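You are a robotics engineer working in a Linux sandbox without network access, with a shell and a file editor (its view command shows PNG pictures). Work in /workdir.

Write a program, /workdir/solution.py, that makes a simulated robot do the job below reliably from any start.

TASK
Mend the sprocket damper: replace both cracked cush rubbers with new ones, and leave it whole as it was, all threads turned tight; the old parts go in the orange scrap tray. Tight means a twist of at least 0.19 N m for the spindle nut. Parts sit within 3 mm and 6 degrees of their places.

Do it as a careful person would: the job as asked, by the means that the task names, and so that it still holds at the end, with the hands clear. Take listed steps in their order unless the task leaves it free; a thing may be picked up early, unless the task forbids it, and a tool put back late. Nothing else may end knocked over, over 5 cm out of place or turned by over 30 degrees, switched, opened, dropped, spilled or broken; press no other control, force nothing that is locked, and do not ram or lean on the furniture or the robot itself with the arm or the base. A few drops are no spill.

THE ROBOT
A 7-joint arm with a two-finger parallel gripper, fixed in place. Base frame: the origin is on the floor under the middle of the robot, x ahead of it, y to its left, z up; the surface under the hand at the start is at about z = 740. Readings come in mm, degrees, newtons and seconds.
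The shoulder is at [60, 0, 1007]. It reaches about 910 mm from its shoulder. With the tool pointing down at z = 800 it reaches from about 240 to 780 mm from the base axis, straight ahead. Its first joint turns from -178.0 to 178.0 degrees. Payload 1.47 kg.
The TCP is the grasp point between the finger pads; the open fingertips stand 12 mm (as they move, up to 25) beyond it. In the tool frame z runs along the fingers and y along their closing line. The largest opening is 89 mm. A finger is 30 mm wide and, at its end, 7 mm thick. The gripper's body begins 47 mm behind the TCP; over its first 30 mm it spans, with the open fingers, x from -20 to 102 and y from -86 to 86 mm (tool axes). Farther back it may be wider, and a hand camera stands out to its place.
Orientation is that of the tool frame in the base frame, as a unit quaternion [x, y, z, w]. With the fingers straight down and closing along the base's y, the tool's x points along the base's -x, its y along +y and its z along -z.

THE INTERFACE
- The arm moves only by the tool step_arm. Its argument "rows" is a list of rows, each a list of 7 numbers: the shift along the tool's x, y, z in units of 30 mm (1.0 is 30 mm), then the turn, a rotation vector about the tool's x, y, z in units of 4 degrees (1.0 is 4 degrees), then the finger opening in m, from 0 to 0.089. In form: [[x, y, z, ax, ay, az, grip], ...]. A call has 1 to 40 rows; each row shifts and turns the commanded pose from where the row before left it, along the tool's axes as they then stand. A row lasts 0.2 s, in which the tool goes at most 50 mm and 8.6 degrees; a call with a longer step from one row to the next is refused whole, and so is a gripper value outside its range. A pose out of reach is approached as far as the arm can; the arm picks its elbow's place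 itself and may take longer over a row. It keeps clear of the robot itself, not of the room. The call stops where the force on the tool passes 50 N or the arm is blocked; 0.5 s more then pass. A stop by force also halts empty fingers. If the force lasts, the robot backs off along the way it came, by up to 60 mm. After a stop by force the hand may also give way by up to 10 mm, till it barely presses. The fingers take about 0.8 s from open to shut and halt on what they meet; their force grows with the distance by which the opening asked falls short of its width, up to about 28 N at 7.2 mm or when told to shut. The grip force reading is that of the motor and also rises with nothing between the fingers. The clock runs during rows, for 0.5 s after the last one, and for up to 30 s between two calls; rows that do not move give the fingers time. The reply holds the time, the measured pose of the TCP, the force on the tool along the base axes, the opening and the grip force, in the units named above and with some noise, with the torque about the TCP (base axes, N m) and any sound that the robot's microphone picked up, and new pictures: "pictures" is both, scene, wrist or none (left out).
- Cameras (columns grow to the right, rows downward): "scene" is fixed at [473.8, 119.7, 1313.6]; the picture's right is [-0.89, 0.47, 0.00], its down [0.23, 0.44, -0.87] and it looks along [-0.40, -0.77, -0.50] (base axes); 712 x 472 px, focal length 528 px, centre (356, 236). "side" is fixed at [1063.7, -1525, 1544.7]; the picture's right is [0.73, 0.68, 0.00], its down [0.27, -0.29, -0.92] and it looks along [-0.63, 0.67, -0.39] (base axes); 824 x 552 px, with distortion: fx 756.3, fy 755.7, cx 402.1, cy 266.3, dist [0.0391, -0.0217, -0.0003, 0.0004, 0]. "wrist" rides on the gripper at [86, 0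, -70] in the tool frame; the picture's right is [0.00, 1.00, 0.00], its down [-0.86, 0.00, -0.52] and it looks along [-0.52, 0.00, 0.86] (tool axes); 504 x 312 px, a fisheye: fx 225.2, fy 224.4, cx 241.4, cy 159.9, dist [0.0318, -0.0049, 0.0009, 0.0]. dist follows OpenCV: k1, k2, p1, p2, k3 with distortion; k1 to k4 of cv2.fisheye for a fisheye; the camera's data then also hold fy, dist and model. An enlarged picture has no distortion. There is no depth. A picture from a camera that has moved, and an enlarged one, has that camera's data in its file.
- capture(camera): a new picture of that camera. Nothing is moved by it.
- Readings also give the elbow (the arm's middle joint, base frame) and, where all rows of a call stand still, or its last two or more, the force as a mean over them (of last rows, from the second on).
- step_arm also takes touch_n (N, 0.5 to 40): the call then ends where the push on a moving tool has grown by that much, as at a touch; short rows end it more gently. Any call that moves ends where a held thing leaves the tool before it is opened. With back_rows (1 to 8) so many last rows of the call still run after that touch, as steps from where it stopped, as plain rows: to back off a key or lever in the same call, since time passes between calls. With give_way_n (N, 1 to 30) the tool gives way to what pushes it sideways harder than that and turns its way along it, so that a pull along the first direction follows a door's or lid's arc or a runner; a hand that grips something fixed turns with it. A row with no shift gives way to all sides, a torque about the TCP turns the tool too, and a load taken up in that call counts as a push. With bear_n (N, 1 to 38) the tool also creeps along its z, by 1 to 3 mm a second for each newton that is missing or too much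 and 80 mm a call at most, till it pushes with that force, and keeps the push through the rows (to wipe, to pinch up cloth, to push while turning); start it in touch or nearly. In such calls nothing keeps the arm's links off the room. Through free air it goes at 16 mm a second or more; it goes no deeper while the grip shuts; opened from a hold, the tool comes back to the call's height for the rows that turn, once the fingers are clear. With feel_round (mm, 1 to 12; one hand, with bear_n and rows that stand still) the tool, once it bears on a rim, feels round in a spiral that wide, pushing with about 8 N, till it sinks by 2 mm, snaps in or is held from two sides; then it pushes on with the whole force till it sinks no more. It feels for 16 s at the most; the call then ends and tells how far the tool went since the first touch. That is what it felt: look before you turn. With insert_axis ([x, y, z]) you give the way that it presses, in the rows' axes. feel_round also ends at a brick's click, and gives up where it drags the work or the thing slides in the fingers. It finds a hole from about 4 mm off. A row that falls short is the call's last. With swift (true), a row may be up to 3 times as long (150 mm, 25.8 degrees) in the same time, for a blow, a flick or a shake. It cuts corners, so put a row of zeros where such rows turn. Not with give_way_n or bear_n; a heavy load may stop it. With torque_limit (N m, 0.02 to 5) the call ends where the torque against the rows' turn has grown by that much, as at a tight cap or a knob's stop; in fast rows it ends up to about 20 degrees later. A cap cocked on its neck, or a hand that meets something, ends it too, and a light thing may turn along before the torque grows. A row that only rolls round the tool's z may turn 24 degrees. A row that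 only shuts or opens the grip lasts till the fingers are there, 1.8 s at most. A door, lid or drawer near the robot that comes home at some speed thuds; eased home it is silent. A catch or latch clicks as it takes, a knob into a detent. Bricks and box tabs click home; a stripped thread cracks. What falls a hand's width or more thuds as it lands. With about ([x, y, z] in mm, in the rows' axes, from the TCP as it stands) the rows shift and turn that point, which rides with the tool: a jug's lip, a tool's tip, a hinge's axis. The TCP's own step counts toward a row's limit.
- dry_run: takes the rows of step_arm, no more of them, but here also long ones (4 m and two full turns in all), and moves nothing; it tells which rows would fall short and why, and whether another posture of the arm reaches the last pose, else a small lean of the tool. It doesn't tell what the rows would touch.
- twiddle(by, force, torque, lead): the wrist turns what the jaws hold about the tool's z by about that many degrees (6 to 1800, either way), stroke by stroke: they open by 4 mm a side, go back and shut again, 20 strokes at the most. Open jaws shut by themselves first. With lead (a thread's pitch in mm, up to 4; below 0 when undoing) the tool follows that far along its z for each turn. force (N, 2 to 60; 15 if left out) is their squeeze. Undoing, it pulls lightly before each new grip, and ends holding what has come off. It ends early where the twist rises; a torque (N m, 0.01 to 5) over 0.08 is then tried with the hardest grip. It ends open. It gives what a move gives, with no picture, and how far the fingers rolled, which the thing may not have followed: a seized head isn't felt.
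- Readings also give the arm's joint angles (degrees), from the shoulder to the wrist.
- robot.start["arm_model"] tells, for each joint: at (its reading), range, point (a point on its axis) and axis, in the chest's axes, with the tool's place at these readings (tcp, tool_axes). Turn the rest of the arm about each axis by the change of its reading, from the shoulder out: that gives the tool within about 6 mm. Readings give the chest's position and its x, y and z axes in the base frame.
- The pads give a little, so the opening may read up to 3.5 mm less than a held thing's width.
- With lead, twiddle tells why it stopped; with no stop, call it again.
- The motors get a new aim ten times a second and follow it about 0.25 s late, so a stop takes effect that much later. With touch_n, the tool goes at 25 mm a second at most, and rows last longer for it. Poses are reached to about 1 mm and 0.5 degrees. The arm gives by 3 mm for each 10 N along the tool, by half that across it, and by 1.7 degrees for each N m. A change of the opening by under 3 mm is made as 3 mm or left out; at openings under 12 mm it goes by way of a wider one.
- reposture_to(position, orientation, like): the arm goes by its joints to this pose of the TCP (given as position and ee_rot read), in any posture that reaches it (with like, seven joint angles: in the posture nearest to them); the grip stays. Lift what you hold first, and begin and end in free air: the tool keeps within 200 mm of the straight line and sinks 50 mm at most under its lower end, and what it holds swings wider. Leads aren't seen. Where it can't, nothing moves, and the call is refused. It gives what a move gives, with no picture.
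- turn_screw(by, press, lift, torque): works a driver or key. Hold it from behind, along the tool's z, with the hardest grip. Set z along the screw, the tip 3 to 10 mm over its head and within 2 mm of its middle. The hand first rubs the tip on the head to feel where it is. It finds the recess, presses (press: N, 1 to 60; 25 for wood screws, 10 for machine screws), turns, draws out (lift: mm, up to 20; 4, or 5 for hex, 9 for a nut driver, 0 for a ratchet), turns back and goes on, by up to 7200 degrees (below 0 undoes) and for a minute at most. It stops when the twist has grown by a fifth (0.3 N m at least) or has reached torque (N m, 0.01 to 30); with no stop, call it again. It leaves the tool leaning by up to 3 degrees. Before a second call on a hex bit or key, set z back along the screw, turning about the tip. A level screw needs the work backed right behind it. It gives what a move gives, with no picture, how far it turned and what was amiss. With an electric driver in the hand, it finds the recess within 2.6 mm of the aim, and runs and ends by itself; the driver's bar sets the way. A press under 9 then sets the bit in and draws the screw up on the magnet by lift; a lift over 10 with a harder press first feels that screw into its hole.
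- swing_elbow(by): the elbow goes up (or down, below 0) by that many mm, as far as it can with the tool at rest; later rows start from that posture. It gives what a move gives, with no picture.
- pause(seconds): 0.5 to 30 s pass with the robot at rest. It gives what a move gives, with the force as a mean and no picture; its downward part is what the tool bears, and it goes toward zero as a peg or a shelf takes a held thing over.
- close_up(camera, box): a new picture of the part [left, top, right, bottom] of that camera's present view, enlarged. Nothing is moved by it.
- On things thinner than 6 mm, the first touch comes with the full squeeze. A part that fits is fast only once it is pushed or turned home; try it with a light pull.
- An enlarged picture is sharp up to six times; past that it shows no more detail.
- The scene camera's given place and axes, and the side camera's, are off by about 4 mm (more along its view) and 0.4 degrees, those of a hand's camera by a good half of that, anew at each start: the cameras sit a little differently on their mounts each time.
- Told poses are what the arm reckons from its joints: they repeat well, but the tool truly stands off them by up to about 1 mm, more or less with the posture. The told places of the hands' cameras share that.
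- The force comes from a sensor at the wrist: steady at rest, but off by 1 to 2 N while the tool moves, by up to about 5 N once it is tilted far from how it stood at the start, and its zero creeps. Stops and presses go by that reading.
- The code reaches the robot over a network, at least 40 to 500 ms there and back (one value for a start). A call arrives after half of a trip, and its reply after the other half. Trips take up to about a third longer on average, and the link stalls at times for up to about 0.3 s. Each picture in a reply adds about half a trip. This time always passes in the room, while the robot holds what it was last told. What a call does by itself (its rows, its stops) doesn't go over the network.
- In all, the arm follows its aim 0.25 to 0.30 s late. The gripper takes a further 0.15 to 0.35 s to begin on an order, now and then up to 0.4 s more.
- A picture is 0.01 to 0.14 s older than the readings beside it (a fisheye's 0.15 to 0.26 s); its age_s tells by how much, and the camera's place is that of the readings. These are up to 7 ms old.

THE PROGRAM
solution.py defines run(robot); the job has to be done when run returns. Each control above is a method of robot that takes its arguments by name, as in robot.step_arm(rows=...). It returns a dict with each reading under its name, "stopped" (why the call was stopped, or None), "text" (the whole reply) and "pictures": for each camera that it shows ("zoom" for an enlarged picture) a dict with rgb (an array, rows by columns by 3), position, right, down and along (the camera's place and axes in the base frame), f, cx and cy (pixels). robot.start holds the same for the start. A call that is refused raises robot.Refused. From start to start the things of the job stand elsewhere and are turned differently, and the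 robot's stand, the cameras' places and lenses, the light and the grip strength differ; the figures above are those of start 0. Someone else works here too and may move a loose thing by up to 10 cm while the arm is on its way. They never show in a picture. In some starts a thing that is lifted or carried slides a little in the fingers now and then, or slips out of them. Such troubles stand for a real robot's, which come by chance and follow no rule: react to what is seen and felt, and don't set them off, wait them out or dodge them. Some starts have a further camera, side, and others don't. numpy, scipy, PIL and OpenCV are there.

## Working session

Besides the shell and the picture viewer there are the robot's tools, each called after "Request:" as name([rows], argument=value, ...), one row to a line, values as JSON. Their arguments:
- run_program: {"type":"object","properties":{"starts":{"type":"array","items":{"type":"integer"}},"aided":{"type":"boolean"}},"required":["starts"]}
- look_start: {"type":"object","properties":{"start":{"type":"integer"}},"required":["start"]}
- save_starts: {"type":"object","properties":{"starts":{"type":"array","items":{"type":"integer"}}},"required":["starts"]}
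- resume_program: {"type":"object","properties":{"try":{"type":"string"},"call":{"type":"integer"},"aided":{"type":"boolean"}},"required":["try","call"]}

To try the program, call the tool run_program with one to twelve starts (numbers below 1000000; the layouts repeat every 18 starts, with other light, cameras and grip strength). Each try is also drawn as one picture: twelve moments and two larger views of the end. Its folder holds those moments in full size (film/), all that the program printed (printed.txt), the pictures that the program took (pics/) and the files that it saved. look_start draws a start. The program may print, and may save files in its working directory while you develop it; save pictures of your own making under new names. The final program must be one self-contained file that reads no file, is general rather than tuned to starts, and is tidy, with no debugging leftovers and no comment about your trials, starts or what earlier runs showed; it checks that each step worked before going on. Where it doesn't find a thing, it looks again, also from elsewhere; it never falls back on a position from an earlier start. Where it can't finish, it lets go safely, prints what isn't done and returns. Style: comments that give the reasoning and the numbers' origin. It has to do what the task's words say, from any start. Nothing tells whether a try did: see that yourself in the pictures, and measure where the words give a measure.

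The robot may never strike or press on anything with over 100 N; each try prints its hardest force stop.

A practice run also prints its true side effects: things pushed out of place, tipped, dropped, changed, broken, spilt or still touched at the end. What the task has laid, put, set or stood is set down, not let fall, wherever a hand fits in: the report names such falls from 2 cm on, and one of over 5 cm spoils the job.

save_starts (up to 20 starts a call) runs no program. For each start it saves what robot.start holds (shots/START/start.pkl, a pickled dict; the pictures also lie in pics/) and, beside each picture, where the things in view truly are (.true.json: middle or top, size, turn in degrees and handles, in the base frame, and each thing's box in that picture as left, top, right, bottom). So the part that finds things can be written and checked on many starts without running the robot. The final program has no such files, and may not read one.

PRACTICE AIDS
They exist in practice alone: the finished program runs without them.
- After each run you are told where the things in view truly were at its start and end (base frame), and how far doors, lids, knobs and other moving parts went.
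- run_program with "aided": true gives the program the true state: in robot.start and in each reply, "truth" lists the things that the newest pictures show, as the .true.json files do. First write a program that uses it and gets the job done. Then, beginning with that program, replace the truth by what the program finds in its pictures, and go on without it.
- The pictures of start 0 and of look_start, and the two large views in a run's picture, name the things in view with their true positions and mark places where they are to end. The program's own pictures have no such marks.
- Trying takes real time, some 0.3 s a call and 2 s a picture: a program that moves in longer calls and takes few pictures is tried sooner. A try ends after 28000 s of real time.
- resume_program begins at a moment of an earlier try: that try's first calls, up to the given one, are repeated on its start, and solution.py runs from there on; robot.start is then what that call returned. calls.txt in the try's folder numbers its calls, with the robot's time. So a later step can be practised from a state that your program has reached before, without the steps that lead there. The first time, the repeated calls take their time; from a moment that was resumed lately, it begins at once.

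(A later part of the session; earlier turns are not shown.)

```bash
cd /workdir && cat src/i_job.py
```

```text
# ------------------------------------------------------------------------------------------------
# The job

LOOK = 75      # the foot's height over a part from which the camera sees it between the open fingers
TORQUE = 0.35  # N m: well over the 0.19 asked for, and within what the fingers can pass on


class Job:
    def __init__(self, robot):
        self.hand = Hand(robot)
        self.scout = Scout(robot, self.hand)
        self.troubles = (Trouble, robot.Refused)
        self.bench = None
        self.plan = []
        # Only a part that was gripped upright, and has met nothing since, is fit to go on.
        self.square = False
        # The troubles with the present part: in all, and since it was last held or slid.
        self.setbacks = self.misses = 0
        self.chance = np.random.default_rng(0)

    def best_of(self, options):
        """The (merit, ...) with the most merit; after setbacks it varies, so as not to fail alike again."""
        if not options:
            raise Trouble('the hand cannot get there')
        return max(options, key=lambda option: option[0] + self.setbacks * self.chance.normal())[1:]

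    def best_heading(self, part, point, headings=range(0, 360, 5)):
        """(heading, room) for having the foot at point with room for the open hand, both fingers at
        one height, little turning, and the last joint away from its stop."""
        hand, options = self.hand, []
        for heading in headings:
            position, _, lean = hand.tool_pose(point, heading)
            if hand.reaches(position, heading, lean):
                on_axis = norm(point[:2] - self.bench.hub) < 15
                room = 20 if on_axis else self.bench.room(position, attitude(heading, lean), part.kind.opening, part)
                merit = (min(room, 20) - 3 * abs(lean[:2] @ unit(heading))
                         - norm(lean - attitude(heading) @ hand.tilt) - 0.01 * abs(hand.turn_to(position, heading))
                         - 0.1 * max(abs(hand.roll_at(position, heading)) - 145, 0))
                options.append((merit, heading, room))
        return self.best_of(options)

    def find(self, part):
        """A part that was last near its seat has most likely stayed or slid back there, so it is felt for."""
        hand, kind, seat = self.hand, part.kind, part.seat
        if seat is not None and norm((part.pose - seat)[:2]) < 40:
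            hand.opening = kind.feeler
            hand.plan_grip(kind)
            hand.travel(at(seat, self.bench.z + TRAVEL), self.best_heading(part, seat[:3])[0])
            foot = hand.feel_height(seat[:2], seat[2] + kind.height + 9, 11) - kind.height
            hand.clear()
            if foot > -np.inf and self.scout.sight_on_seat(part, foot):
                part.place = 'hub'
                return
        self.scout.hunt(part)

    # Taking hold

    def grip_headings(self, part):
        return part.pose[3] + 90 + np.arange(0, 360, part.kind.flats or 5)

    def grip(self, part, heading):
        """Come down round an upright part and shut the fingers."""
        hand, kind, point = self.hand, part.kind, part.pose[:3]
        hand.settle(*hand.tool_pose(point + (max(kind.height - kind.tips, 10) + 6) * UP, heading), step=15)
        if kind is WASHER and part.place != 'hub':
            # It is so thin that the fingertips have to rest on the bench.
            arrived = hand.foot_to(point - 6 * UP, step=2, touch=2) and hand.foot[2] < point[2] + 0.5
        else:
            # On the spindle the washer overhangs the spacer, so the fingers can reach past its underside.
            arrived = not hand.foot_to(point - (kind is WASHER) * UP, step=4, touch=4, rest=1)
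        if not arrived:
            raise Trouble('the fingers did not come down beside it')
        hand.close_on(part)
        self.square = norm(hand.tilt) < 3

    def take_off(self, part):
        hand = self.hand
        hand.plan_grip(part.kind)
        heading, _ = self.best_heading(part, part.pose[:3], self.grip_headings(part))
        hand.opening = part.kind.opening
        hand.travel(part.pose[:3] + 45 * UP, heading)
        self.grip(part, heading)
        if part.kind is NUT:
            # The thread is six turns long.
            hand.twiddle(-720, torque=0.6, calls=6)
            if not hand.holding:
                raise Trouble('it did not come off its thread')
        hand.lift(30, step=3)

    def pick_up(self, part):
        hand, kind = self.hand, part.kind
        hand.plan_grip(kind)
        headings = self.grip_headings(part)
        if kind is CARRIER:
            # Grip it so that the last joint can also turn it back to the yaw that it had on the hub.
            headings = [h for h in headings if abs(hand.roll_at(part.seat, h + part.seat[3] - part.pose[3])) < 150]
        heading, room = self.best_heading(part, part.pose[:3], headings)
        # The washer is so thin that only level fingertips catch it.
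        if room < 2 or self.misses > 2 or kind is WASHER and reaching_lean(part.pose[:3] + hand.offset).any():
            part.place = 'astray'
            return
        hand.opening = kind.opening
        hand.travel(part.pose[:3] + LOOK * UP, heading)
        planned = part.pose.copy()
        self.scout.sight(part)
        # If it has been moved, the grip has to be planned anew.
        if norm((part.pose - planned)[:2]) < 8:
            self.grip(part, heading + part.pose[3] - planned[3])
            hand.lift(20, step=6)

    def come_down(self, position, heading, lean, opening):
        """Go to a cramped place from above, by feel."""
        hand = self.hand
        hand.opening = opening
        hand.cross(at(position, max(hand.position[2], position[2])), heading, lean)
        if hand.move(position, heading, lean, step=5, touch=5):
            raise Trouble('something is in the way')
        hand.settle(position, heading, lean)

    def salvage(self, part):
        """Take up a part that lies on its side, leans, or is hemmed in. The fingers close across its axis,
        and are pitched toward that axis, so that pitching them back sets the part upright again."""
        hand, kind, options = self.hand, part.kind, []
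        floor = part.middle[2] - kind.solid.depth(part.rotation)
        outside = hand_points(kind.opening)
        # deepest is how far the fingertips are to go past the part's middle.
        deepest, most_lean, pitches = 8, MOST_LEAN + 3, range(-90, 91, 15)
        if kind is CARRIER:
            # Its disc is in the fingers' way, so the hand has to lean nearly as it does.
            deepest, most_lean, pitches = kind.height / 2 - kind.tips, 45, (-12, 0, 12)
        for turn, pitch, shift in product(range(0, 360, {NUT: 30, CARRIER: 36}.get(kind, 15)), pitches, (-8, 0, 8)):
            rotation = part.rotation @ attitude(turn + 90) @ spun([0, pitch, 0])
            heading, lean = heading_and_lean(rotation)
            level = part.middle + rotation @ [shift, 0, -finger_reach(kind.width)]
            if norm(lean) > most_lean or abs(rotation[2, 1]) > 0.35 or not hand.reaches(level, heading, lean):
                continue
            depth = min(deepest, (level[2] + (outside @ rotation[2]).min() - floor) / -rotation[2, 2])
            overlap = kind.height / 2 * np.cos(np.radians(pitch))
            room = self.bench.room(level + depth * rotation[:, 2], rotation, kind.opening, part, floor + 2)
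            if depth + overlap > 3 and room > -8:
                merit = (2 * min(room, 6) + min(depth + overlap, 6) - 0.12 * max(abs(pitch) - MOST_LEAN, 0)
                         - 0.05 * norm(lean) - 8 * abs(rotation[2, 1]) - 0.15 * abs(shift)
                         - 3 * (kind is NUT and turn % 60 != 0))
                options.append((merit, level, rotation, overlap, room))
        patience = max([0] + [2 if room > 0 else 1 for *_, room in options])
        if self.misses >= patience and kind is not CARRIER and floor < self.bench.z + PLATE_TOP + 4:
            return self.slide(part, floor)
        level, rotation, overlap, _ = self.best_of(options)
        along, (heading, lean) = rotation[:, 2], heading_and_lean(rotation)
        self.come_down(level + (deepest - 35) * along, heading, lean, kind.opening)
        hand.move(level + deepest * along, heading, lean, step=2, touch=2)
        if (hand.position - level) @ along + overlap < 1.5:
            raise Trouble('the fingers did not come down beside it')
        hand.close_on(part)
        self.square = False
        hand.lift(20, step=4)

    def slide(self, part, floor):
        """Draw a part that the open fingers cannot get at into the open, under the shut fingertips."""
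        hand, options = self.hand, []
        top = at(part.pose, 2 * part.middle[2] - floor)
        shift = at(self.bench.way_out(part, floor) - top[:2], 0)
        leans = [LEVEL] + [size * at(unit(way), 0) for size in (12, 24) for way in range(0, 360, 45)]
        for heading, lean in product(range(0, 360, 15), leans):
            rotation = attitude(heading, lean)
            start = top - finger_reach(0) * rotation[:, 2]
            if all(hand.reaches(start + share * shift, heading, lean) for share in (0, 1)):
                room = min(self.bench.room(start + share * shift, rotation, 0, part, floor + 2)
                           for share in (0, 0.5, 1))
                options.append((min(room, 10) - 0.2 * norm(lean) - 0.1 * abs(lean[:2] @ unit(heading)),
                                start, heading, lean))
        start, heading, lean = self.best_of(options)
        self.come_down(start + 20 * UP, heading, lean, 0)
        hand.move(start - 10 * UP, heading, lean, step=2, touch=2)
        if hand.position[2] > start[2] + 10:
            raise Trouble('something is in the way')
        hand.wipe(shift, 6)
        hand.lift(20, step=5)
        part.pose[:3] += shift
        part.place, self.misses = 'lost', 0

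    # Putting down

    def set_down(self, part, xy, floor, place):
        """Lower the part until it is felt to rest, let go, and see that it stands."""
        hand = self.hand
        hand.travel(at(xy, floor + 40), self.best_heading(part, at(xy, floor))[0])
        touch = 4 if part.kind is CARRIER else 2
        rests = (hand.foot_to(at(xy, floor + 4), step=5, touch=touch + 1)
                 or hand.foot_to(at(xy, floor - 10), step=1.5, touch=touch))
        if not rests or hand.foot[2] > floor + 14:
            self.bench.uneven.append(xy)
            raise Trouble('it did not come to rest on a flat place')
        hand.let_go(part, place)
        part.pose[2] = floor
        hand.foot_to(part.pose[:3] + LOOK * UP, step=20, rest=1)
        self.scout.sight(part)

    def park(self, part):
        self.set_down(part, self.bench.parking(part), self.bench.z, 'bench')

    def scrap(self, part):
        self.scout.find_tray()
        self.set_down(part, self.bench.scrap_place(part), self.bench.z + TRAY_FLOOR, 'tray')

    # Fitting

    def slip_on(self, part):
        """Bring the part over the spindle or the cup, and feel it into place."""
        hand, kind, seat = self.hand, part.kind, part.seat
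        mouth = at(seat, self.bench.z + kind.mouth)
        if kind is CARRIER:
            # Any fifth of a turn fits the pins into the rubbers; its former yaw is preferred.
            headings = [h for h in seat[3] - hand.twist + FIFTHS if hand.reaches(mouth, h, LEVEL)]
            heading, _ = self.best_heading(part, seat[:3], headings[:1])
        else:
            heading, _ = self.best_heading(part, seat[:3])
        hand.travel(mouth + 15 * UP, heading)
        self.square = False
        for spiral in (3, 5):
            hand.foot_to(mouth + 3 * UP, step=3, touch=3)
            hand.settle(*hand.tool_pose(mouth + 3 * UP, heading))
            hand.feel_in(kind.push, spiral)
            if hand.foot[2] < self.bench.z + kind.entered:
                return
            hand.foot_to(at(hand.foot, mouth[2] + 15), step=5)
        raise Trouble('it did not go on')

    def press_home(self, part):
        """Feel the part's top against the height that it had, and press on it where that is called for."""
        hand, kind = self.hand, part.kind
        top = part.seat[2] + kind.height
        hand.jaws(kind.feeler)

        def proud(force=0):
            if force:
                hand.press(force)
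            return hand.feel_height(part.seat[:2], top, 4) - top

        # A push fit takes up to 35 N, and a rubber that has not snapped in stands over 3 mm proud.
        slack, last_push = (2.4, 45) if kind is RUBBER else (1.5, 20)
        height = proud()
        if kind is RUBBER and height > -slack:
            height = proud(37)
        if height > slack:
            height = proud(last_push)
        if abs(height) > slack:
            raise Trouble('it is not home')

    def fit(self, part):
        self.slip_on(part)
        if part.kind is NUT:
            self.hand.twiddle(720, TORQUE, calls=4)
        tight = part.kind is not NUT or 'rose to the torque' in self.hand.stopped
        self.hand.let_go(part, 'hub')
        if not tight:
            raise Trouble('it did not get tight')
        self.press_home(part)
        # The carrier would sit just as low with its pins between the rubbers, so its yaw is checked.
        if part.kind is CARRIER and not (self.scout.sight_on_seat(part, part.seat[2])
                                         and abs(wrap(part.pose[3] - part.seat[3], 72)) < 8):
            raise Trouble('its pins are not in the rubbers')
        part.seen_at(part.seat)
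        part.place = 'home'

    # The order of things

    def advance(self, part, goal):
        """One step toward the goal, from wherever the part is. After a setback the hand rises by feel."""
        self.hand.clear(step=10, touch=20 if self.setbacks else None)
        self.hand.straighten(self.bench.z + ALOFT)
        if part.place == 'lost':
            self.find(part)
        elif part.place == 'astray':
            self.salvage(part)
        elif part.place == 'hub':
            self.take_off(part)
        elif part.place != 'hand':
            self.pick_up(part)
        elif goal == 'tray':
            self.scrap(part)
        elif goal == 'home' and self.square:
            self.fit(part)
        else:
            self.park(part)

    def bring(self, part, goal):
        """After any trouble, a part that isn't in the fingers is looked for before it is touched again."""
        self.setbacks = self.misses = 0
        for _ in range(60):
            if part.place == goal:
                return
            if part.place == 'hand':
                self.misses = 0
            try:
                self.advance(part, goal)
            except self.troubles as trouble:
                print(f'{part.name}: {trouble}')
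                self.setbacks += 1
                self.misses += 1
                if not self.hand.holding:
                    if part.place == 'hand':
                        self.hand.reckon(part)
                    part.place = 'lost'
            if self.setbacks > 12:
                break
        raise GiveUp(f'the {part.name} could not be brought to its place')

    def attempt(self, look):
        """Looking changes nothing, so it can simply be done again."""
        for _ in range(2):
            try:
                return look()
            except self.troubles as trouble:
                print(trouble)
        return look()

    def check_scrap(self, cracked):
        hand = self.hand
        hand.opening = 89
        self.scout.find_tray()
        for part in cracked:
            try:
                hand.travel(at(part.pose, self.bench.z + TRAVEL), hand.heading)
                self.scout.sight(part)
            except Trouble:
                part.place = 'lost'
                self.bring(part, 'tray')

    def mend(self):
        stack, spares = self.attempt(self.scout.survey)
        self.bench = self.scout.bench
        self.plan = [(part, 'home') for part in spares + stack[::-1]]
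        for part in stack:
            self.bring(part, 'bench')
        cracked = self.attempt(lambda: self.scout.cracked_rubbers(stack[-1]))
        for old, new in zip(cracked, spares):
            new.seat = old.seat
        self.plan[:0] = [(part, 'tray') for part in cracked]
        for part, goal in self.plan:
            self.bring(part, goal)
        self.attempt(lambda: self.check_scrap(cracked))

    def stand_down(self):
        """Put down whatever is still in the fingers, and take the hand clear of the work."""
        hand = self.hand
        for part, _ in self.plan:
            if part.place == 'hand' and hand.holding:
                with suppress(GiveUp, *self.troubles):
                    self.park(part)
        with suppress(*self.troubles):
            if hand.holding:
                hand.foot_to(at(hand.foot, hand.bench_z - 5), step=4, touch=3)
                hand.jaws(89)
            hand.rise(hand.bench_z + 280, touch=20)


def run(robot):
    job = Job(robot)
    try:
        job.mend()
        print('Done: both rubbers are replaced, the nut is tight, and the old rubbers are in the tray.')
    except (GiveUp, Trouble, robot.Refused) as reason:
        left = [f'the {part.name} is not {"in the tray" if goal == "tray" else "fitted"}'
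                for part, goal in job.plan if part.place != goal]
        print(f'Not done: {reason}.', '; '.join(left) if job.plan else 'Nothing has been taken apart.')
    job.stand_down()
```

```bash
cd /workdir && tail -n 60 runs/035_start7/log.txt | cut -c1-220; cat dev/spy.py; cat dev/hard.py
```

```text
      #931 t2267 step 6  [301.0, 475.8, 788.1] F [-0.7, 0.4, 0.3] gap 23.9 28.2 q1 -25 q7 40.6 ez 1256  
      #932 t2271 step 17  [301.8, 476.2, 955.5] F [-0.6, 0.4, 0.2] gap 23.9 27.7 q1 -35 q7 20.1 ez 1295  
> park nut #932 t2271
  HEAD 50 room 16 [303.6 480.  740.5]
      #933 t2274 step 9  [300.5, 475.8, 807.3] F [-0.6, 0.2, 0.2] gap 23.9 28.2 q1 -27 q7 37.8 ez 1263  
      #934 t2276 step 8 {'touch_n': 3} [300.5, 476.0, 772.1] F [-0.6, 0.4, 0.3] gap 23.9 27.9 q1 -23 q7 43.2 ez 1250  
      #935 t2278 step 10 {'touch_n': 2} [300.5, 475.6, 768.4] F [-0.6, 0.4, 0.8] gap 23.9 27.7 q1 -22 q7 43.7 ez 1248 row 5: TOUCH now lies on the row's line, as far along as the 
      #936 t2279 step 1  [300.5, 475.5, 768.4] F [-0.5, 0.5, 0.7] gap 40.3 0.1 q1 -22 q7 43.7 ez 1248  
      #937 t2281 step 4  [300.5, 475.9, 788.8] F [-0.4, 0.3, 0.7] gap 40.3 0.1 q1 -24 q7 40.7 ez 1257  
      #938 t2282 step 4  [303.7, 479.6, 843.9] F [-0.3, 0.3, 0.8] gap 40.3 0.2 q1 -30 q7 24.9 ez 1255  
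  SIGHT nut scores 0.99 0.11 [304.4 479.6 740.5 -39.9] ('true', [303.0, 480.0, 747.0], 0, 'err', array([ 1.4, -0.4]))
      #940 t2286 step 12  [303.9, 479.6, 954.5] F [-0.5, 0.2, 1.1] gap 40.3 0.1 q1 -32 q7 20.3 ez 1276  
> pick_up nut #940 t2286
  HEAD 50 room 0 [304.4 479.6 740.5]
> salvage nut #940 t2286
      #941 t2287 step 2  [296.5, 469.2, 954.2] F [-0.7, 0.4, 0.3] gap 40.3 0.0 q1 -36 q7 19.4 ez 1298  
      #942 t2294 step 32 {'touch_n': 5} [295.7, 467.8, 798.0] F [-0.7, 0.4, 0.7] gap 40.3 0.1 q1 -27 q7 39.4 ez 1264  
      #943 t2296 step 2  [295.7, 467.7, 798.2] F [-0.6, 0.5, 0.6] gap 40.3 0.0 q1 -27 q7 39.4 ez 1264  
      #944 t2297 step 2  [295.7, 470.0, 798.4] F [-1.2, 0.6, 0.8] gap 40.3 0.0 q1 -27 q7 39.6 ez 1262  
      #945 t2298 step 2  [295.6, 470.0, 798.4] F [-0.6, 0.6, 0.7] gap 40.3 0.1 q1 -27 q7 39.6 ez 1262  
      #946 t2302 step 18 {'touch_n': 2} [300.4, 476.0, 767.4] F [-0.4, 0.4, 1.1] gap 40.3 0.0 q1 -23 q7 43.6 ez 1247 row 18: TOUCH now lies on the row's line, as far along as th 
      #947 t2304 step 1  [300.3, 476.1, 768.4] F [-1.6, 1.7, 3.3] gap 23.9 28.6 q1 -23 q7 43.5 ez 1248  
  GRIP gap 23.9 offset [-2.1  1.  28.3] tilt [-0. 15.  0.]
      #948 t2306 step 6  [300.4, 474.9, 788.3] F [-0.8, 0.6, 0.2] gap 23.9 28.0 q1 -25 q7 40.6 ez 1257  
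      #949 t2310 step 17  [300.0, 474.7, 955.3] F [-0.7, 0.4, 0.2] gap 23.9 27.9 q1 -35 q7 19.8 ez 1296  
> park nut #949 t2310
  HEAD 50 room 16 [303.6 480.  740.5]
      #950 t2313 step 9  [299.0, 475.8, 807.9] F [-0.6, 0.4, 0.3] gap 23.9 28.2 q1 -27 q7 37.9 ez 1264  
      #951 t2315 step 8 {'touch_n': 3} [299.2, 477.0, 773.0] F [-0.6, 0.5, 0.3] gap 23.9 27.8 q1 -23 q7 42.9 ez 1250  
      #952 t2317 step 10 {'touch_n': 2} [299.5, 476.9, 768.4] F [-0.7, 0.3, 0.9] gap 23.9 27.9 q1 -23 q7 43.5 ez 1248 row 5: TOUCH now lies on the row's line, as far along as the 
      #953 t2318 step 1  [299.5, 476.9, 768.4] F [-0.6, 0.5, 0.5] gap 40.3 0.0 q1 -23 q7 43.5 ez 1248  
      #954 t2320 step 4  [298.9, 476.3, 788.4] F [-0.6, 0.3, 0.5] gap 40.3 0.1 q1 -25 q7 40.6 ez 1256  
      #955 t2321 step 4  [303.3, 480.2, 843.6] F [-0.7, 0.3, 1.0] gap 40.3 0.1 q1 -31 q7 24.9 ez 1254  
  SIGHT nut scores 0.99 0.11 [303.2 480.8 740.5 -39.9] ('true', [302.0, 481.0, 747.0], 0, 'err', array([ 1.2, -0.2]))
      #957 t2325 step 12  [304.0, 479.9, 956.0] F [-0.7, 0.2, 1.0] gap 40.3 0.0 q1 -33 q7 20.2 ez 1276  
> pick_up nut #957 t2325
  HEAD 50 room 1 [303.2 480.8 740.5]
> salvage nut #957 t2325
      #958 t2326 step 2  [294.3, 470.6, 956.5] F [-1.0, 0.3, 1.1] gap 40.3 0.0 q1 -36 q7 20.4 ez 1297  
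      #959 t2333 step 32 {'touch_n': 5} [294.5, 470.0, 796.7] F [-0.6, 0.4, 0.7] gap 40.3 0.1 q1 -27 q7 41.1 ez 1263  
      #960 t2334 step 2  [294.5, 470.1, 797.1] F [-0.7, 0.3, 0.7] gap 40.3 0.0 q1 -27 q7 41.1 ez 1263  
      #961 t2335 step 2  [294.5, 469.9, 798.1] F [-0.5, 0.2, 0.6] gap 40.3 0.0 q1 -27 q7 40.4 ez 1263  
      #962 t2336 step 2  [294.5, 469.9, 798.0] F [-0.5, 0.4, 0.7] gap 40.3 0.1 q1 -27 q7 40.4 ez 1263  
      #963 t2341 step 18 {'touch_n': 2} [299.8, 476.9, 767.3] F [-0.5, 0.2, 0.8] gap 40.3 0.1 q1 -23 q7 44.4 ez 1247 row 18: TOUCH now lies on the row's line, as far along as th 
      #964 t2342 step 1  [300.4, 477.0, 768.2] F [0.1, -0.3, 3.1] gap 23.9 27.4 q1 -23 q7 44.3 ez 1247  
  GRIP gap 23.9 offset [-2.6 -0.3 28. ] tilt [ 0.1 15.  -0. ]
      #965 t2344 step 6  [299.8, 476.9, 788.5] F [-0.4, 0.4, 0.1] gap 23.9 28.0 q1 -26 q7 41.3 ez 1255  
      #966 t2349 step 17  [300.5, 476.8, 955.4] F [-0.7, 0.2, 0.2] gap 23.9 28.2 q1 -35 q7 20.5 ez 1296  
> park nut #966 t2349
  HEAD 50 room 15 [303.6 480.  740.5]
      #967 t2351 step 9  [301.4, 476.3, 807.8] F [-0.5, 0.4, 0.3] gap 23.9 27.8 q1 -28 q7 38.1 ez 1264  
      #968 t2354 step 8 {'touch_n': 3} [301.9, 475.9, 772.9] F [-0.7, 0.3, 0.3] gap 23.9 27.6 q1 -24 q7 43.0 ez 1250  
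      #969 t2355 step 10 {'touch_n': 2} [301.4, 475.7, 768.6] F [-0.8, 0.3, 1.1] gap 23.9 28.1 q1 -23 q7 43.7 ez 1247 row 5: TOUCH now lies on the row's line, as far along as the 
      #970 t2357 step 1  [301.4, 475.7, 768.5] F [-0.8, 0.5, 0.6] gap 40.3 0.1 q1 -23 q7 43.7 ez 1247  
      #971 t2358 step 4  [301.5, 475.6, 788.5] F [-0.7, 0.3, 0.7] gap 40.3 0.1 q1 -25 q7 40.7 ez 1256  
      #972 t2360 step 4  [303.9, 479.5, 842.7] F [-0.5, 0.1, 1.0] gap 40.3 0.0 q1 -31 q7 25.1 ez 1254  
  SIGHT nut scores 0.99 0.12 [304.2 478.8 740.5 -40.3] ('true', [303.0, 479.0, 747.0], 0, 'err', array([ 1.2, -0.2]))
!! Not done: the nut could not be brought to its place. the nut is not fitted
> stand_down #973 t2360
      #974 t2369 step 9 {'touch_n': 20} [303.8, 479.6, 1018.9] F [-0.7, 0.2, 1.1] gap 40.3 0.1 q1 -33 q7 18.9 ez 1280  

# ---------------- dev logging ----------------
import pickle, traceback, functools, time
np.set_printoptions(precision=1, suppress=True, linewidth=200)
_LOG = open('log.txt', 'w'); _DATA = []
def L(*a): _print(*a, file=_LOG, flush=True)
_print = print
def print(*a, **k):
    L('!!', *a); _print(*a, **k)
class Spy:
    def __init__(s, robot): s.r = robot; s.start = robot.start; s.truth = robot.start.get('truth', []); s.t = 0; s.n = 0; s.Refused = robot.Refused
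    def __getattr__(s, name):
        def call(**kw):
            r = getattr(s.r, name)(**kw); s.n += 1
            if 'truth' in r: s.truth = r['truth']
            if 't' in r:
                s.t = r['t']; s.last = r
                opts = {k: v for k, v in kw.items() if k != 'rows'}
                extra = ' | '.join(x for x in r['text'].split('\n') if not x.startswith('stopped') and x.split(':')[0] not in ('t','position','ee_rot','ft_force','wrist_torque','finger_gap','gripper_force','joint angles','elbow','chest position','chest axes','stopped','mean force',"joints allow a turn about the tool's z of"))
                L('      #%d t%.0f' % (s.n, s.t), name[:4], len(kw.get('rows', [])), opts or '', r['position'], 'F', r['ft_force'], 'gap', r['finger_gap'], r['gripper_force'], 'q1 %+.0f' % (r['joint angles'][0] - azimuth(np.array(r['position']))), 'q7', r['joint angles'][6], 'ez %d' % r['elbow'][2], (r['stopped'] or '').replace('stopped in ', '').replace('the force on the tool changed by as much as was asked; the commanded pose', 'TOUCH')[:60], extra.replace('stopped','')[:160])
            return r
        return call
_S = None
_NAMES = {'nut': 'spindle nut', 'washer': 'spindle washer', 'spacer': 'wheel spacer', 'carrier': 'sprocket carrier', 'new rubber': 'black cush', 'cracked rubber': 'cracked cush'}
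def _true(name, near):
    T = [t for t in _S.truth if _NAMES.get(name, name) in t['name'] and 'centre' in t]
    return min(T, key=lambda t: norm(np.array(t['centre']) - near)) if T else None
def _wrap(cls, name, after=None, quiet=False):
    f = getattr(cls, name)
    @functools.wraps(f)
    def g(self, *a, **k):
        if not quiet: L('>', name, *[x.name for x in a if isinstance(x, Part)], '#%d t%.0f' % (_S.n, _S.t))
        r = f(self, *a, **k)
        if after: after(self, r, *a)
        return r
    setattr(cls, name, g)
def _survey(s, r):
    b = s.bench; t = _true('carrier', at(b.hub, 840))
    L('  SURVEY z %.1f' % b.z, 'mount', s.eye.mount.round(2), 'hub', b.hub, t and b.hub - t['centre'][:2], 'tray', b.tray, 'spares', [(p.pose[:2], p.place) for p in r[1]])
_sightings = sightings; _LAST = []
def sightings(*a, **k):
    r = _sightings(*a, **k); _LAST[:] = r; return r
_sight = Scout.sight
def _sight2(s, part):
    try: _sight(s, part); ok = True
    except Trouble: ok = False; raise
    finally:
        t = _true(part.name, part.middle)
        L('  SIGHT', part.name, 'scores %.2f %.2f' % (_LAST[0][1], _LAST[1][1]) if len(_LAST) > 1 else _LAST, part.pose if ok else 'none', t and ('true', t['centre'], t['tilt'], 'err', part.pose[:2] - t['centre'][:2]))
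Scout.sight = _sight2
def _tilt(r): return np.degrees(np.arccos(min(1, abs(r[2, 2]))))
def _guesses(s, r, part, views, stand):
    t = _true(part.name, at(stand, 760))
    L('  GUESS', part.name, 'stand', stand, ' | '.join('%.2f %s t%.0f' % (sc, m, _tilt(rot)) for sc, m, rot in r[:4]), t and ('true', t['centre'], t['tilt']))
    _DATA.append(dict(tag='far', name=part.name, pics=[v.picture for v in views], mount=s.eye.mount, truth=t, stand=stand, bench=dict(plate=s.bench.plate, hub=s.bench.hub, tray=s.bench.tray, parts=[(p.name, p.pose.copy(), p.place, p.seat, p is part) for p in s.bench.parts])))
_refined = Solid.refined; _R = []
def _ref(self, views, m, r):
    out = _refined(self, views, m, r); _R[:] = [out, views, m, r]; return out
Solid.refined = _ref
def _placed(b, r, part, middle, rotation):
    t = _true(part.name, middle)
    L('  FOUND', part.name, 'score %.2f' % _R[0][0], part.place, middle, 'tilt %.0f' % _tilt(rotation), t and ('true', t['centre'], t['tilt'], 'err', middle - t['centre']))
    _DATA.append(dict(tag='near', name=part.name, pics=[v.picture for v in _R[1]], truth=t, guess=_R[2:], out=_R[0]))
for _n in 'find slide take_off pick_up salvage park scrap fit press_home check_scrap stand_down'.split(): _wrap(Job, _n)
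for _n in 'hunt find_tray'.split(): _wrap(Scout, _n)
_wrap(Scout, 'sight_on_seat', lambda s, r, p, f: L('  FOUND ON SEAT', p.name, r, p.pose, 'seat', p.seat, 'score %.2f' % _LAST[0][1]))
_wrap(Scout, 'survey', _survey); _wrap(Scout, 'guesses', _guesses, True); _wrap(Bench, 'place', _placed, True)
_wrap(Bench, 'way_out', lambda b, r, p, f: L('  salvage WAY OUT', p.pose[:2], '->', r), True)
_wrap(Job, 'best_heading', lambda j, r, *a: L('  HEAD %.0f room %.0f' % r, a[1]), True)
_wrap(Hand, 'close_on', lambda h, r, *a: L('  GRIP gap', h.gap, 'offset', h.offset, 'tilt', h.tilt), True)
_wrap(Arm, 'feel_height', lambda h, r, xy, e, m: L('  FELT %.1f' % (r - e)), True)
_wrap(Scout, 'cracked_rubbers', lambda s, r, *a: L('  RUBBERS', [(p.pose[:2], (_true('cracked rubber', p.pose[:3]) or {}).get('centre')) for p in r]))
_run = run
def run(robot):
    global _S
    _S = Spy(robot)
    try: _run(_S)
    except Exception: L(traceback.format_exc()); _print(traceback.format_exc()[-600:])
    finally:
        for d in _DATA: d['pics'] = [{**p, 'rgb': cv2.imencode('.jpg', p['rgb'], [cv2.IMWRITE_JPEG_QUALITY, 97])[1]} for p in d['pics']]
        pickle.dump(_DATA, open('data.pkl', 'wb'))

# ---------------- dev: leave parts in hard places ----------------
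PLAN = {'nut': ['behind', 'flip'], 'washer': ['far', 'wall'], 'spacer': ['corner']}
_rng = None; _left = {}; _flip = []
def _hard(j, part, how):
    h, b, rng = j.hand, j.bench, _rng
    side = turned(b.back, 90); pts = b.xy.reshape(-1, 2); far = norm(pts - SHOULDER[:2]); r = part.kind.radius
    free = b.clearance(at(pts, b.z + 1), part); inside = b.inside.ravel(); leaf = b.before_leaflet.ravel()
    tray = off_oblong(pts, b.tray, *TRAY_SIZE)
    ok = {'far': (abs(far - 740) < 15) & (free > 40) & (inside > 50) & (tray > 0),
          'wall': (abs(free - r - 2) < 2) & (inside > r + 2) & (leaf < 50) & (far < 720) & (tray > 0),
          'behind': (abs((pts - b.hub) @ b.back - 100) < 3) & (abs((pts - b.hub) @ side) < 50),
          'corner': (abs(abs(turned(pts - b.tray[:2], -b.tray[3])) - np.array(TRAY_SIZE) / 2 + r + 6).max(1) < 3) & (far < 760),
          'flip': norm(pts - b.parking(part)) < 1}[how]
    if not ok.any(): return L('  DROP impossible', how)
    xy = pts[rng.choice(np.flatnonzero(ok))]
    if how == 'flip':
        heading = max(azimuth(xy) + np.array([-90, 90]), key=lambda a: unit(a) @ (b.hub - xy))
        h.travel(at(xy, b.z + TRAVEL), heading); lean = at(unit(heading - 90), 0) * 66
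        h.move(at(xy, b.z + TRAVEL + 20) - attitude(heading, lean) @ h.offset, heading, lean)
        h.move(at(xy, b.z + 30) - attitude(heading, lean) @ h.offset, heading, lean, touch=4); _flip.append(1)
    else:
        lean = None
        for z in range(1, 190, 8):
            heading, room = j.best_heading(part, at(xy, b.z + z))
            if room > 3: break
        h.travel(at(xy, b.z + TRAVEL), heading); h.foot_to(at(xy, b.z + z + 2), step=5, touch=3)
    L('  DROP', part.name, how, h.foot)
    h.jaws(part.kind.opening); h.send([np.zeros(6)] * 5); h.reckon(part); part.place = 'lost'
    h.rise(b.z + 230, touch=10); j.setbacks = 0
    raise Trouble('DROP')
_place = Bench.place
def _place2(b, part, middle, rotation):
    _place(b, part, middle, rotation)
    if _flip and norm(part.lean) > 80: part.lean = -part.lean
Bench.place = _place2
def _dropping(name):
    f = getattr(Job, name)
    def g(j, part):
        global _rng
        if _rng is None: _rng = np.random.default_rng(int(abs(j.bench.hub[0]) * 1000))
        todo = _left.setdefault(part.name, list(PLAN.get(part.name, [])))
        if todo and j.square and (name == 'fit' or len(todo) == len(PLAN[part.name])): _hard(j, part, todo.pop(0))
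        if name == 'fit' and part.kind is NUT: j.scout.eye.wide(); L('  DROP? nut tilt', (_true('nut', j.hand.foot) or {}).get('tilt'))
        return f(j, part)
    setattr(Job, name, g)
_dropping('park'); _dropping('fit')
```

```bash
cd /workdir && cat src/h_scout.py src/e_eye.py
```

```text
# ------------------------------------------------------------------------------------------------
# Looking for things. The score limits lie between what true matches reach (0.6 and more for an upright
# model, 0.5 for a solid) and what clutter does.

class Scout:
    def __init__(self, robot, hand):
        self.robot, self.hand, self.eye = robot, hand, Eye(robot, hand)
        self.bench = None

    def find_damper(self):
        """The sprocket's pose. Guesses come from the first pictures, then from looks all round."""
        hand, z = self.hand, self.hand.bench_z
        guesses = [g for picture in self.robot.start['pictures'].values() for g in damper_guesses(View(picture), z)]
        # From here the hand passes over anything on the bench, and the whole sprocket is in view.
        high = z + 320
        hand.straighten(z + ALOFT)
        hand.rise(high)
        for way in (None, 0, -45, 45, -90, 90):
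            if way is not None:
                hand.move(at(SHOULDER[:2] + 480 * unit(way), high + 60), way, rest=1)
                guesses = damper_guesses(self.eye.wide(), z)
            for pose, score in sorted(guesses, key=lambda guess: -guess[1])[:2]:
                if score < 0.28:
                    break
                hand.move(at(pose, high), azimuth(pose) - np.copysign(135, hand.roll), rest=1)
                view = self.eye.close(pose[:3], 120)
                pose, score = search(view, CARRIER.rims, pose[:2], pose[2], 60, 1, CARRIER.yaws)
                if score > 0.45:
                    return refined(view, DISC_RIMS, pose)
        raise Trouble('the damper was not found')

    def survey(self):
        """Measure the damper and map the bench. Returns the stack from the top down, and the new rubbers."""
        hand, eye = self.hand, self.eye
        carrier = self.find_damper()
        xy = carrier[:2]
        # Pictures give heights poorly, so all of them are counted from a touch on the spindle's tip.
        hand.opening = 0
        hand.move(at(xy, hand.bench_z + SPINDLE_TOP + 55), step=20)
        tip = hand.feel_height(xy, hand.bench_z + SPINDLE_TOP, 10)
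        hand.lift(40, step=20)
        if abs(tip - SPINDLE_TOP - hand.bench_z) > 15:
            raise Trouble('the spindle is not where it was seen')
        z = hand.bench_z = tip - SPINDLE_TOP
        hand.opening = 89
        wide, whole, top = [], [], []
        for roll in np.copysign(1, hand.roll) * np.array([135, 45, -45, -135]):
            hand.move(at(xy, z + 270), azimuth(xy) - roll, rest=2)
            wide.append(eye.wide().picture)
            whole.append(eye.close(at(xy, z + 30), 115).picture)
            top.append(eye.close(at(xy, z + 160), 35).picture)

        def rough(pictures, model, height, yaws):
            found = [search(View(picture), model, xy, z + height, 10, 0.7, yaws) for picture in pictures]
            return max(found, key=lambda sighting: sighting[1])[0]

        plate, carrier, nut, tip = eye.calibrate([
            (PLATE_RIMS, rough(whole, PLATE_RIMS, 0, np.arange(0, 90, 1.5)), whole),
            (DISC_RIMS, [*xy, z + CARRIER.seat, carrier[3]], whole),
            (NUT.rims, rough(top, NUT.rims, NUT.seat, NUT.yaws), top),
            (TIP_RIM, [*xy, tip, 0], top)])
        hub = (2 * nut[:2] + tip[:2] + carrier[:2]) / 4
        stack = [Part(name, kind, [*hub, z + kind.seat, yaw], 'hub') for name, kind, yaw in (
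            ('nut', NUT, nut[3]), ('washer', WASHER, 0), ('spacer', SPACER, 0), ('carrier', CARRIER, carrier[3]))]
        views = [View(picture, eye.mount) for picture in wide]
        self.bench = bench = Bench(views, plate, hub)
        tray, score = max((tray_in(view, hub, z, 420) for view in views), key=lambda sighting: sighting[1])
        if score > 0.3:
            bench.tray = tray
        else:
            self.find_tray()
        spares = self.spares_in(views)
        bench.parts = stack + spares
        bench.outline()
        return stack, spares

    def spares_in(self, views):
        """The two new rubbers: dark things of the right shape on bare bench. One that doesn't show counts
        as lost, and is searched for when its turn comes."""
        bench, found = self.bench, []
        for view in views:
            for pose, score in sightings(view, RUBBER.rims, bench.hub, bench.z, 400, 1.5, count=12):
                around, top = ring_colours(view, pose, [23, 29], 0), ring_colours(view, pose, [9, 11, 13], 26)
                bare = bench.is_bare(around)
                if (score > 0.45 and bare.mean() > 0.25 and bench.is_bare(top).mean() < 0.6
                        and np.median(top) < 0.75 * np.median(around[bare])):
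                    found.append((score, pose))
        spares = []
        for _, pose in sorted(found, key=lambda sighting: -sighting[0]):
            if all(norm(pose - spare.pose) > 25 for spare in spares):
                spares.append(Part('new rubber', RUBBER, pose, 'bench'))
        near = spares[0].pose if spares else [*bench.hub, bench.z, 0]
        return (spares + [Part('new rubber', RUBBER, near, 'lost') for _ in range(2)])[:2]

    def find_tray(self):
        """Look at the tray from above. If it has been moved, what lies in it has gone along."""
        bench = self.bench
        for stand in bench.stands(bench.hub if bench.tray is None else bench.tray[:2]):
            for _ in range(3):
                self.hand.travel(at(stand, bench.z + TRAVEL), azimuth(stand))
                tray, score = tray_in(self.eye.wide(), stand, bench.z, 250)
                if score < 0.5:
                    break
                for part in bench.parts:
                    if part.place == 'tray':
                        turn = wrap(tray[3] - bench.tray[3], 180)
                        part.pose[:2] = tray[:2] + turned(part.pose[:2] - bench.tray[:2], turn)
                bench.tray = tray
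                if norm(tray[:2] - stand) < 15:
                    return
                stand = tray[:2]
        raise GiveUp('the scrap tray was not found')

    def look_round(self, point, radius):
        """Pictures of a place from three sides; the hand stands back a little, so as not to hide it."""
        hand, bench, views = self.hand, self.bench, []
        hand.opening = 89
        hand.plan_grip(NUT)
        z = bench.z + TRAVEL + radius / 4
        if bench.off_leaflet(at(point, z + 50)[None]) < radius / 3 + 75:
            z = bench.z + LEAFLET_TOP + 10
        for roll in np.copysign(1, hand.roll) * np.array([120, 0, -120]):
            heading = azimuth(point) - roll
            hand.travel(at(point[:2] + radius / 3 * unit(heading), z), heading)
            views.append(self.eye.close(point, radius))
        return views

    def cracked_rubbers(self, carrier):
        """The two cracked rubbers among the five. They have gone grey, and are at least twice as pale."""
        bench = self.bench
        cups = [np.array([*(bench.hub + CUP_RING * unit(carrier.seat[3] + a)), bench.z + RUBBER.seat, 0])
                for a in FIFTHS]
        views = []
        for radius in (75, 90, 105):
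            views += self.look_round(at(bench.hub, bench.z + 85), radius)
            pale = np.median([[np.median(ring_colours(view, cup, [8.5, 10, 11.5], RUBBER.height).mean(1))
                               for cup in cups] for view in views], 0)
            order = np.argsort(-pale)
            if pale[order[1]] > 1.25 * pale[order[2]]:
                rubbers = [Part('cracked rubber' if worn else 'sound rubber', RUBBER, cup, 'hub', worn)
                           for cup, worn in zip(cups, pale >= pale[order[1]])]
                bench.parts += rubbers
                return [rubber for rubber in rubbers if rubber.worn]
        raise GiveUp('the cracked rubbers cannot be told from the sound ones')

    def sight(self, part):
        """Measure a part that should stand upright within 20 mm of its pose."""
        kind = part.kind
        view = self.eye.close(part.middle, kind.radius + 30)
        step = 1.0 if kind is CARRIER else 0.5
        for pose, score in sightings(view, kind.rims, part.pose[:2], part.pose[2], 20, step, kind.yaws):
            if score > 0.55 and all(norm((pose - other.pose)[:3]) > 15 for other in self.bench.others(part)):
                return part.seen_at(refined(view, DISC_RIMS if kind is CARRIER else kind.rims, pose))
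        raise Trouble('it does not stand where it was')

    def sight_on_seat(self, part, foot):
        """Whether the part shows on its seat's axis with its foot at that height. The spindle or the cup
        hides much of it, so a weak match is enough."""
        kind, seat = part.kind, part.seat
        for view in self.look_round(at(seat, foot + kind.height), kind.radius + 25):
            pose, score = search(view, kind.rims, seat[:2], foot, 2, 0.5, kind.yaws)
            if score > 0.4:
                part.seen_at([*seat[:2], foot, refined(view, kind.rims, pose)[3]])
                return True
        return False

    def hunt(self, part):
        """Search for a part from ever farther places, and confirm a find from close by."""
        bench, kind = self.bench, part.kind
        if kind is RUBBER:
            # The scrapped rubbers must be where they are thought to be, or one could be taken for this.
            self.find_tray()
        for stand in bench.stands(part.pose[:2]):
            views = self.look_round(at(stand, bench.z + 50), 120)
            for score, middle, rotation in self.guesses(part, views, stand)[:2]:
                if score < 0.35:
                    break
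                score, middle, rotation = kind.solid.refined(self.look_round(middle, kind.radius + 25),
                                                             middle, rotation)
                if score > 0.45:
                    return bench.place(part, middle, rotation)
        raise GiveUp(f'the {part.name} was not found')

    def guesses(self, part, views, stand):
        """(score, middle, rotation), the best first. Each level is searched in tiles that are small
        enough for the perspective to be the same all over them."""
        bench, kind, found = self.bench, part.kind, []
        for centre, radius, floor in [(stand, 110, bench.z)] + bench.floors(part):
            half = radius / np.ceil(radius / 38)
            ticks = np.arange(half - radius, radius, 2 * half)
            for xy in [centre + (x, y) for x in ticks for y in ticks]:
                if norm(xy - stand) < 150:
                    found += kind.solid.sightings(views, kind.attitudes, xy, floor, half)

        def best(guesses):
            return sorted((guess for guess in guesses if bench.fits(part, *guess[1:])), key=lambda guess: -guess[0])

        return best(kind.solid.refined(views, *guess[1:]) for guess in best(found)[:8])


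# ------------------------------------------------------------------------------------------------
# The hand's camera

class Eye:
    def __init__(self, robot, arm):
        self.robot, self.arm = robot, arm
        self.lens = robot.start['pictures']['wrist']
        self.mount = np.zeros(6)
        first = View(self.lens)
        self.place = arm.rotation.T @ (first.origin - arm.position)
        self.axes = arm.rotation.T @ first.axes

    def wide(self):
        return View(self.robot.capture(camera='wrist')['pictures']['wrist'], self.mount)

    def close(self, point, radius):
        """An enlarged picture of a level disc. A box under 80 px would show no more detail."""
        right, down, along = (self.arm.rotation @ self.axes).T
        origin = self.arm.position + self.arm.rotation @ self.place
        view = View({**self.lens, 'position': origin, 'right': right, 'down': down, 'along': along}, self.mount)
        uv = view.project(point + at(radius * unit(np.arange(0, 360, 30)), 0))
        half = np.clip(np.ptp(uv, axis=0).max() / 2, 40, 130)
        middle = np.clip((uv.min(0) + uv.max(0)) / 2, half, np.array(view.rgb.shape[1::-1]) - half)
        box = [float(v) for v in (*(middle - half), *(middle + half))]
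        return View(self.robot.close_up(camera='wrist', box=box)['pictures']['zoom'], self.mount)

    def calibrate(self, targets):
        """Find how the camera truly sits, with the poses of targets (model, rough pose, pictures).

        It is off by some millimetres, more than the parts' play on the spindle. That error turns with
        the hand while the targets stand still, so pictures from several headings, of targets at
        different heights, separate the two."""
        poses = np.array([pose for _, pose, _ in targets], float)
        # The mount's shifts are a few mm and its turns a few tenths of a degree; the poses are free.
        stiffness = np.concatenate([[0.05] * 3, [3.0] * 3, np.full(3 * len(targets), 1e-3)])
        for sweep, reach in enumerate((1.0, 1.5, 1.0, 0.7)):
            slopes, misses, weights = [], [], []
            for k, (model, _, pictures) in enumerate(targets):
                for picture in pictures:
                    view, seen = View(picture, self.mount), poses[k]
                    if sweep == 0:
                        # At first each picture shows the target at a place of its own.
                        seen, _ = search(view, model, seen[:2], seen[2], 10, 0.5, [seen[3]])
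                    shift, weight = edges(view, model, seen, reach)
                    points, normals = placed(model, seen)
                    rays = view.rays(points + at(normals, 0) * shift[:, None])
                    points, normals = placed(model, poses[k])
                    mounts = self.mount + np.vstack([np.zeros(6), 0.01 * np.eye(6)])
                    miss = np.array([np.sum((View(picture, mount).drop(rays, points[:, 2]) - points[:, :2])
                                            * normals, 1) for mount in mounts])
                    slope = np.zeros((len(points), len(stiffness)))
                    slope[:, :6] = (miss[0] - miss[1:]).T / 0.01
                    slope[:, 6 + 3 * k:9 + 3 * k] = pose_slopes(model, poses[k])
                    slopes.append(slope)
                    misses.append(miss[0])
                    weights.append(weight)
            slopes, misses, weights = np.vstack(slopes), np.concatenate(misses), np.concatenate(weights)
            step = robust_step(slopes, misses, weights, stiffness, np.pad(-self.mount, (0, 3 * len(targets))))
            self.mount = self.mount + step[:6]
            poses[:, [0, 1, 3]] += step[6:].reshape(-1, 3)
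        # Edges are found to about 0.1 mm, so a far greater rest means that the models lie on other edges.
        if np.median(abs(misses - slopes @ step)[weights > 0.5]) > 0.35:
            self.mount = np.zeros(6)
            raise Trouble('the views of the damper do not agree')
        return poses
```

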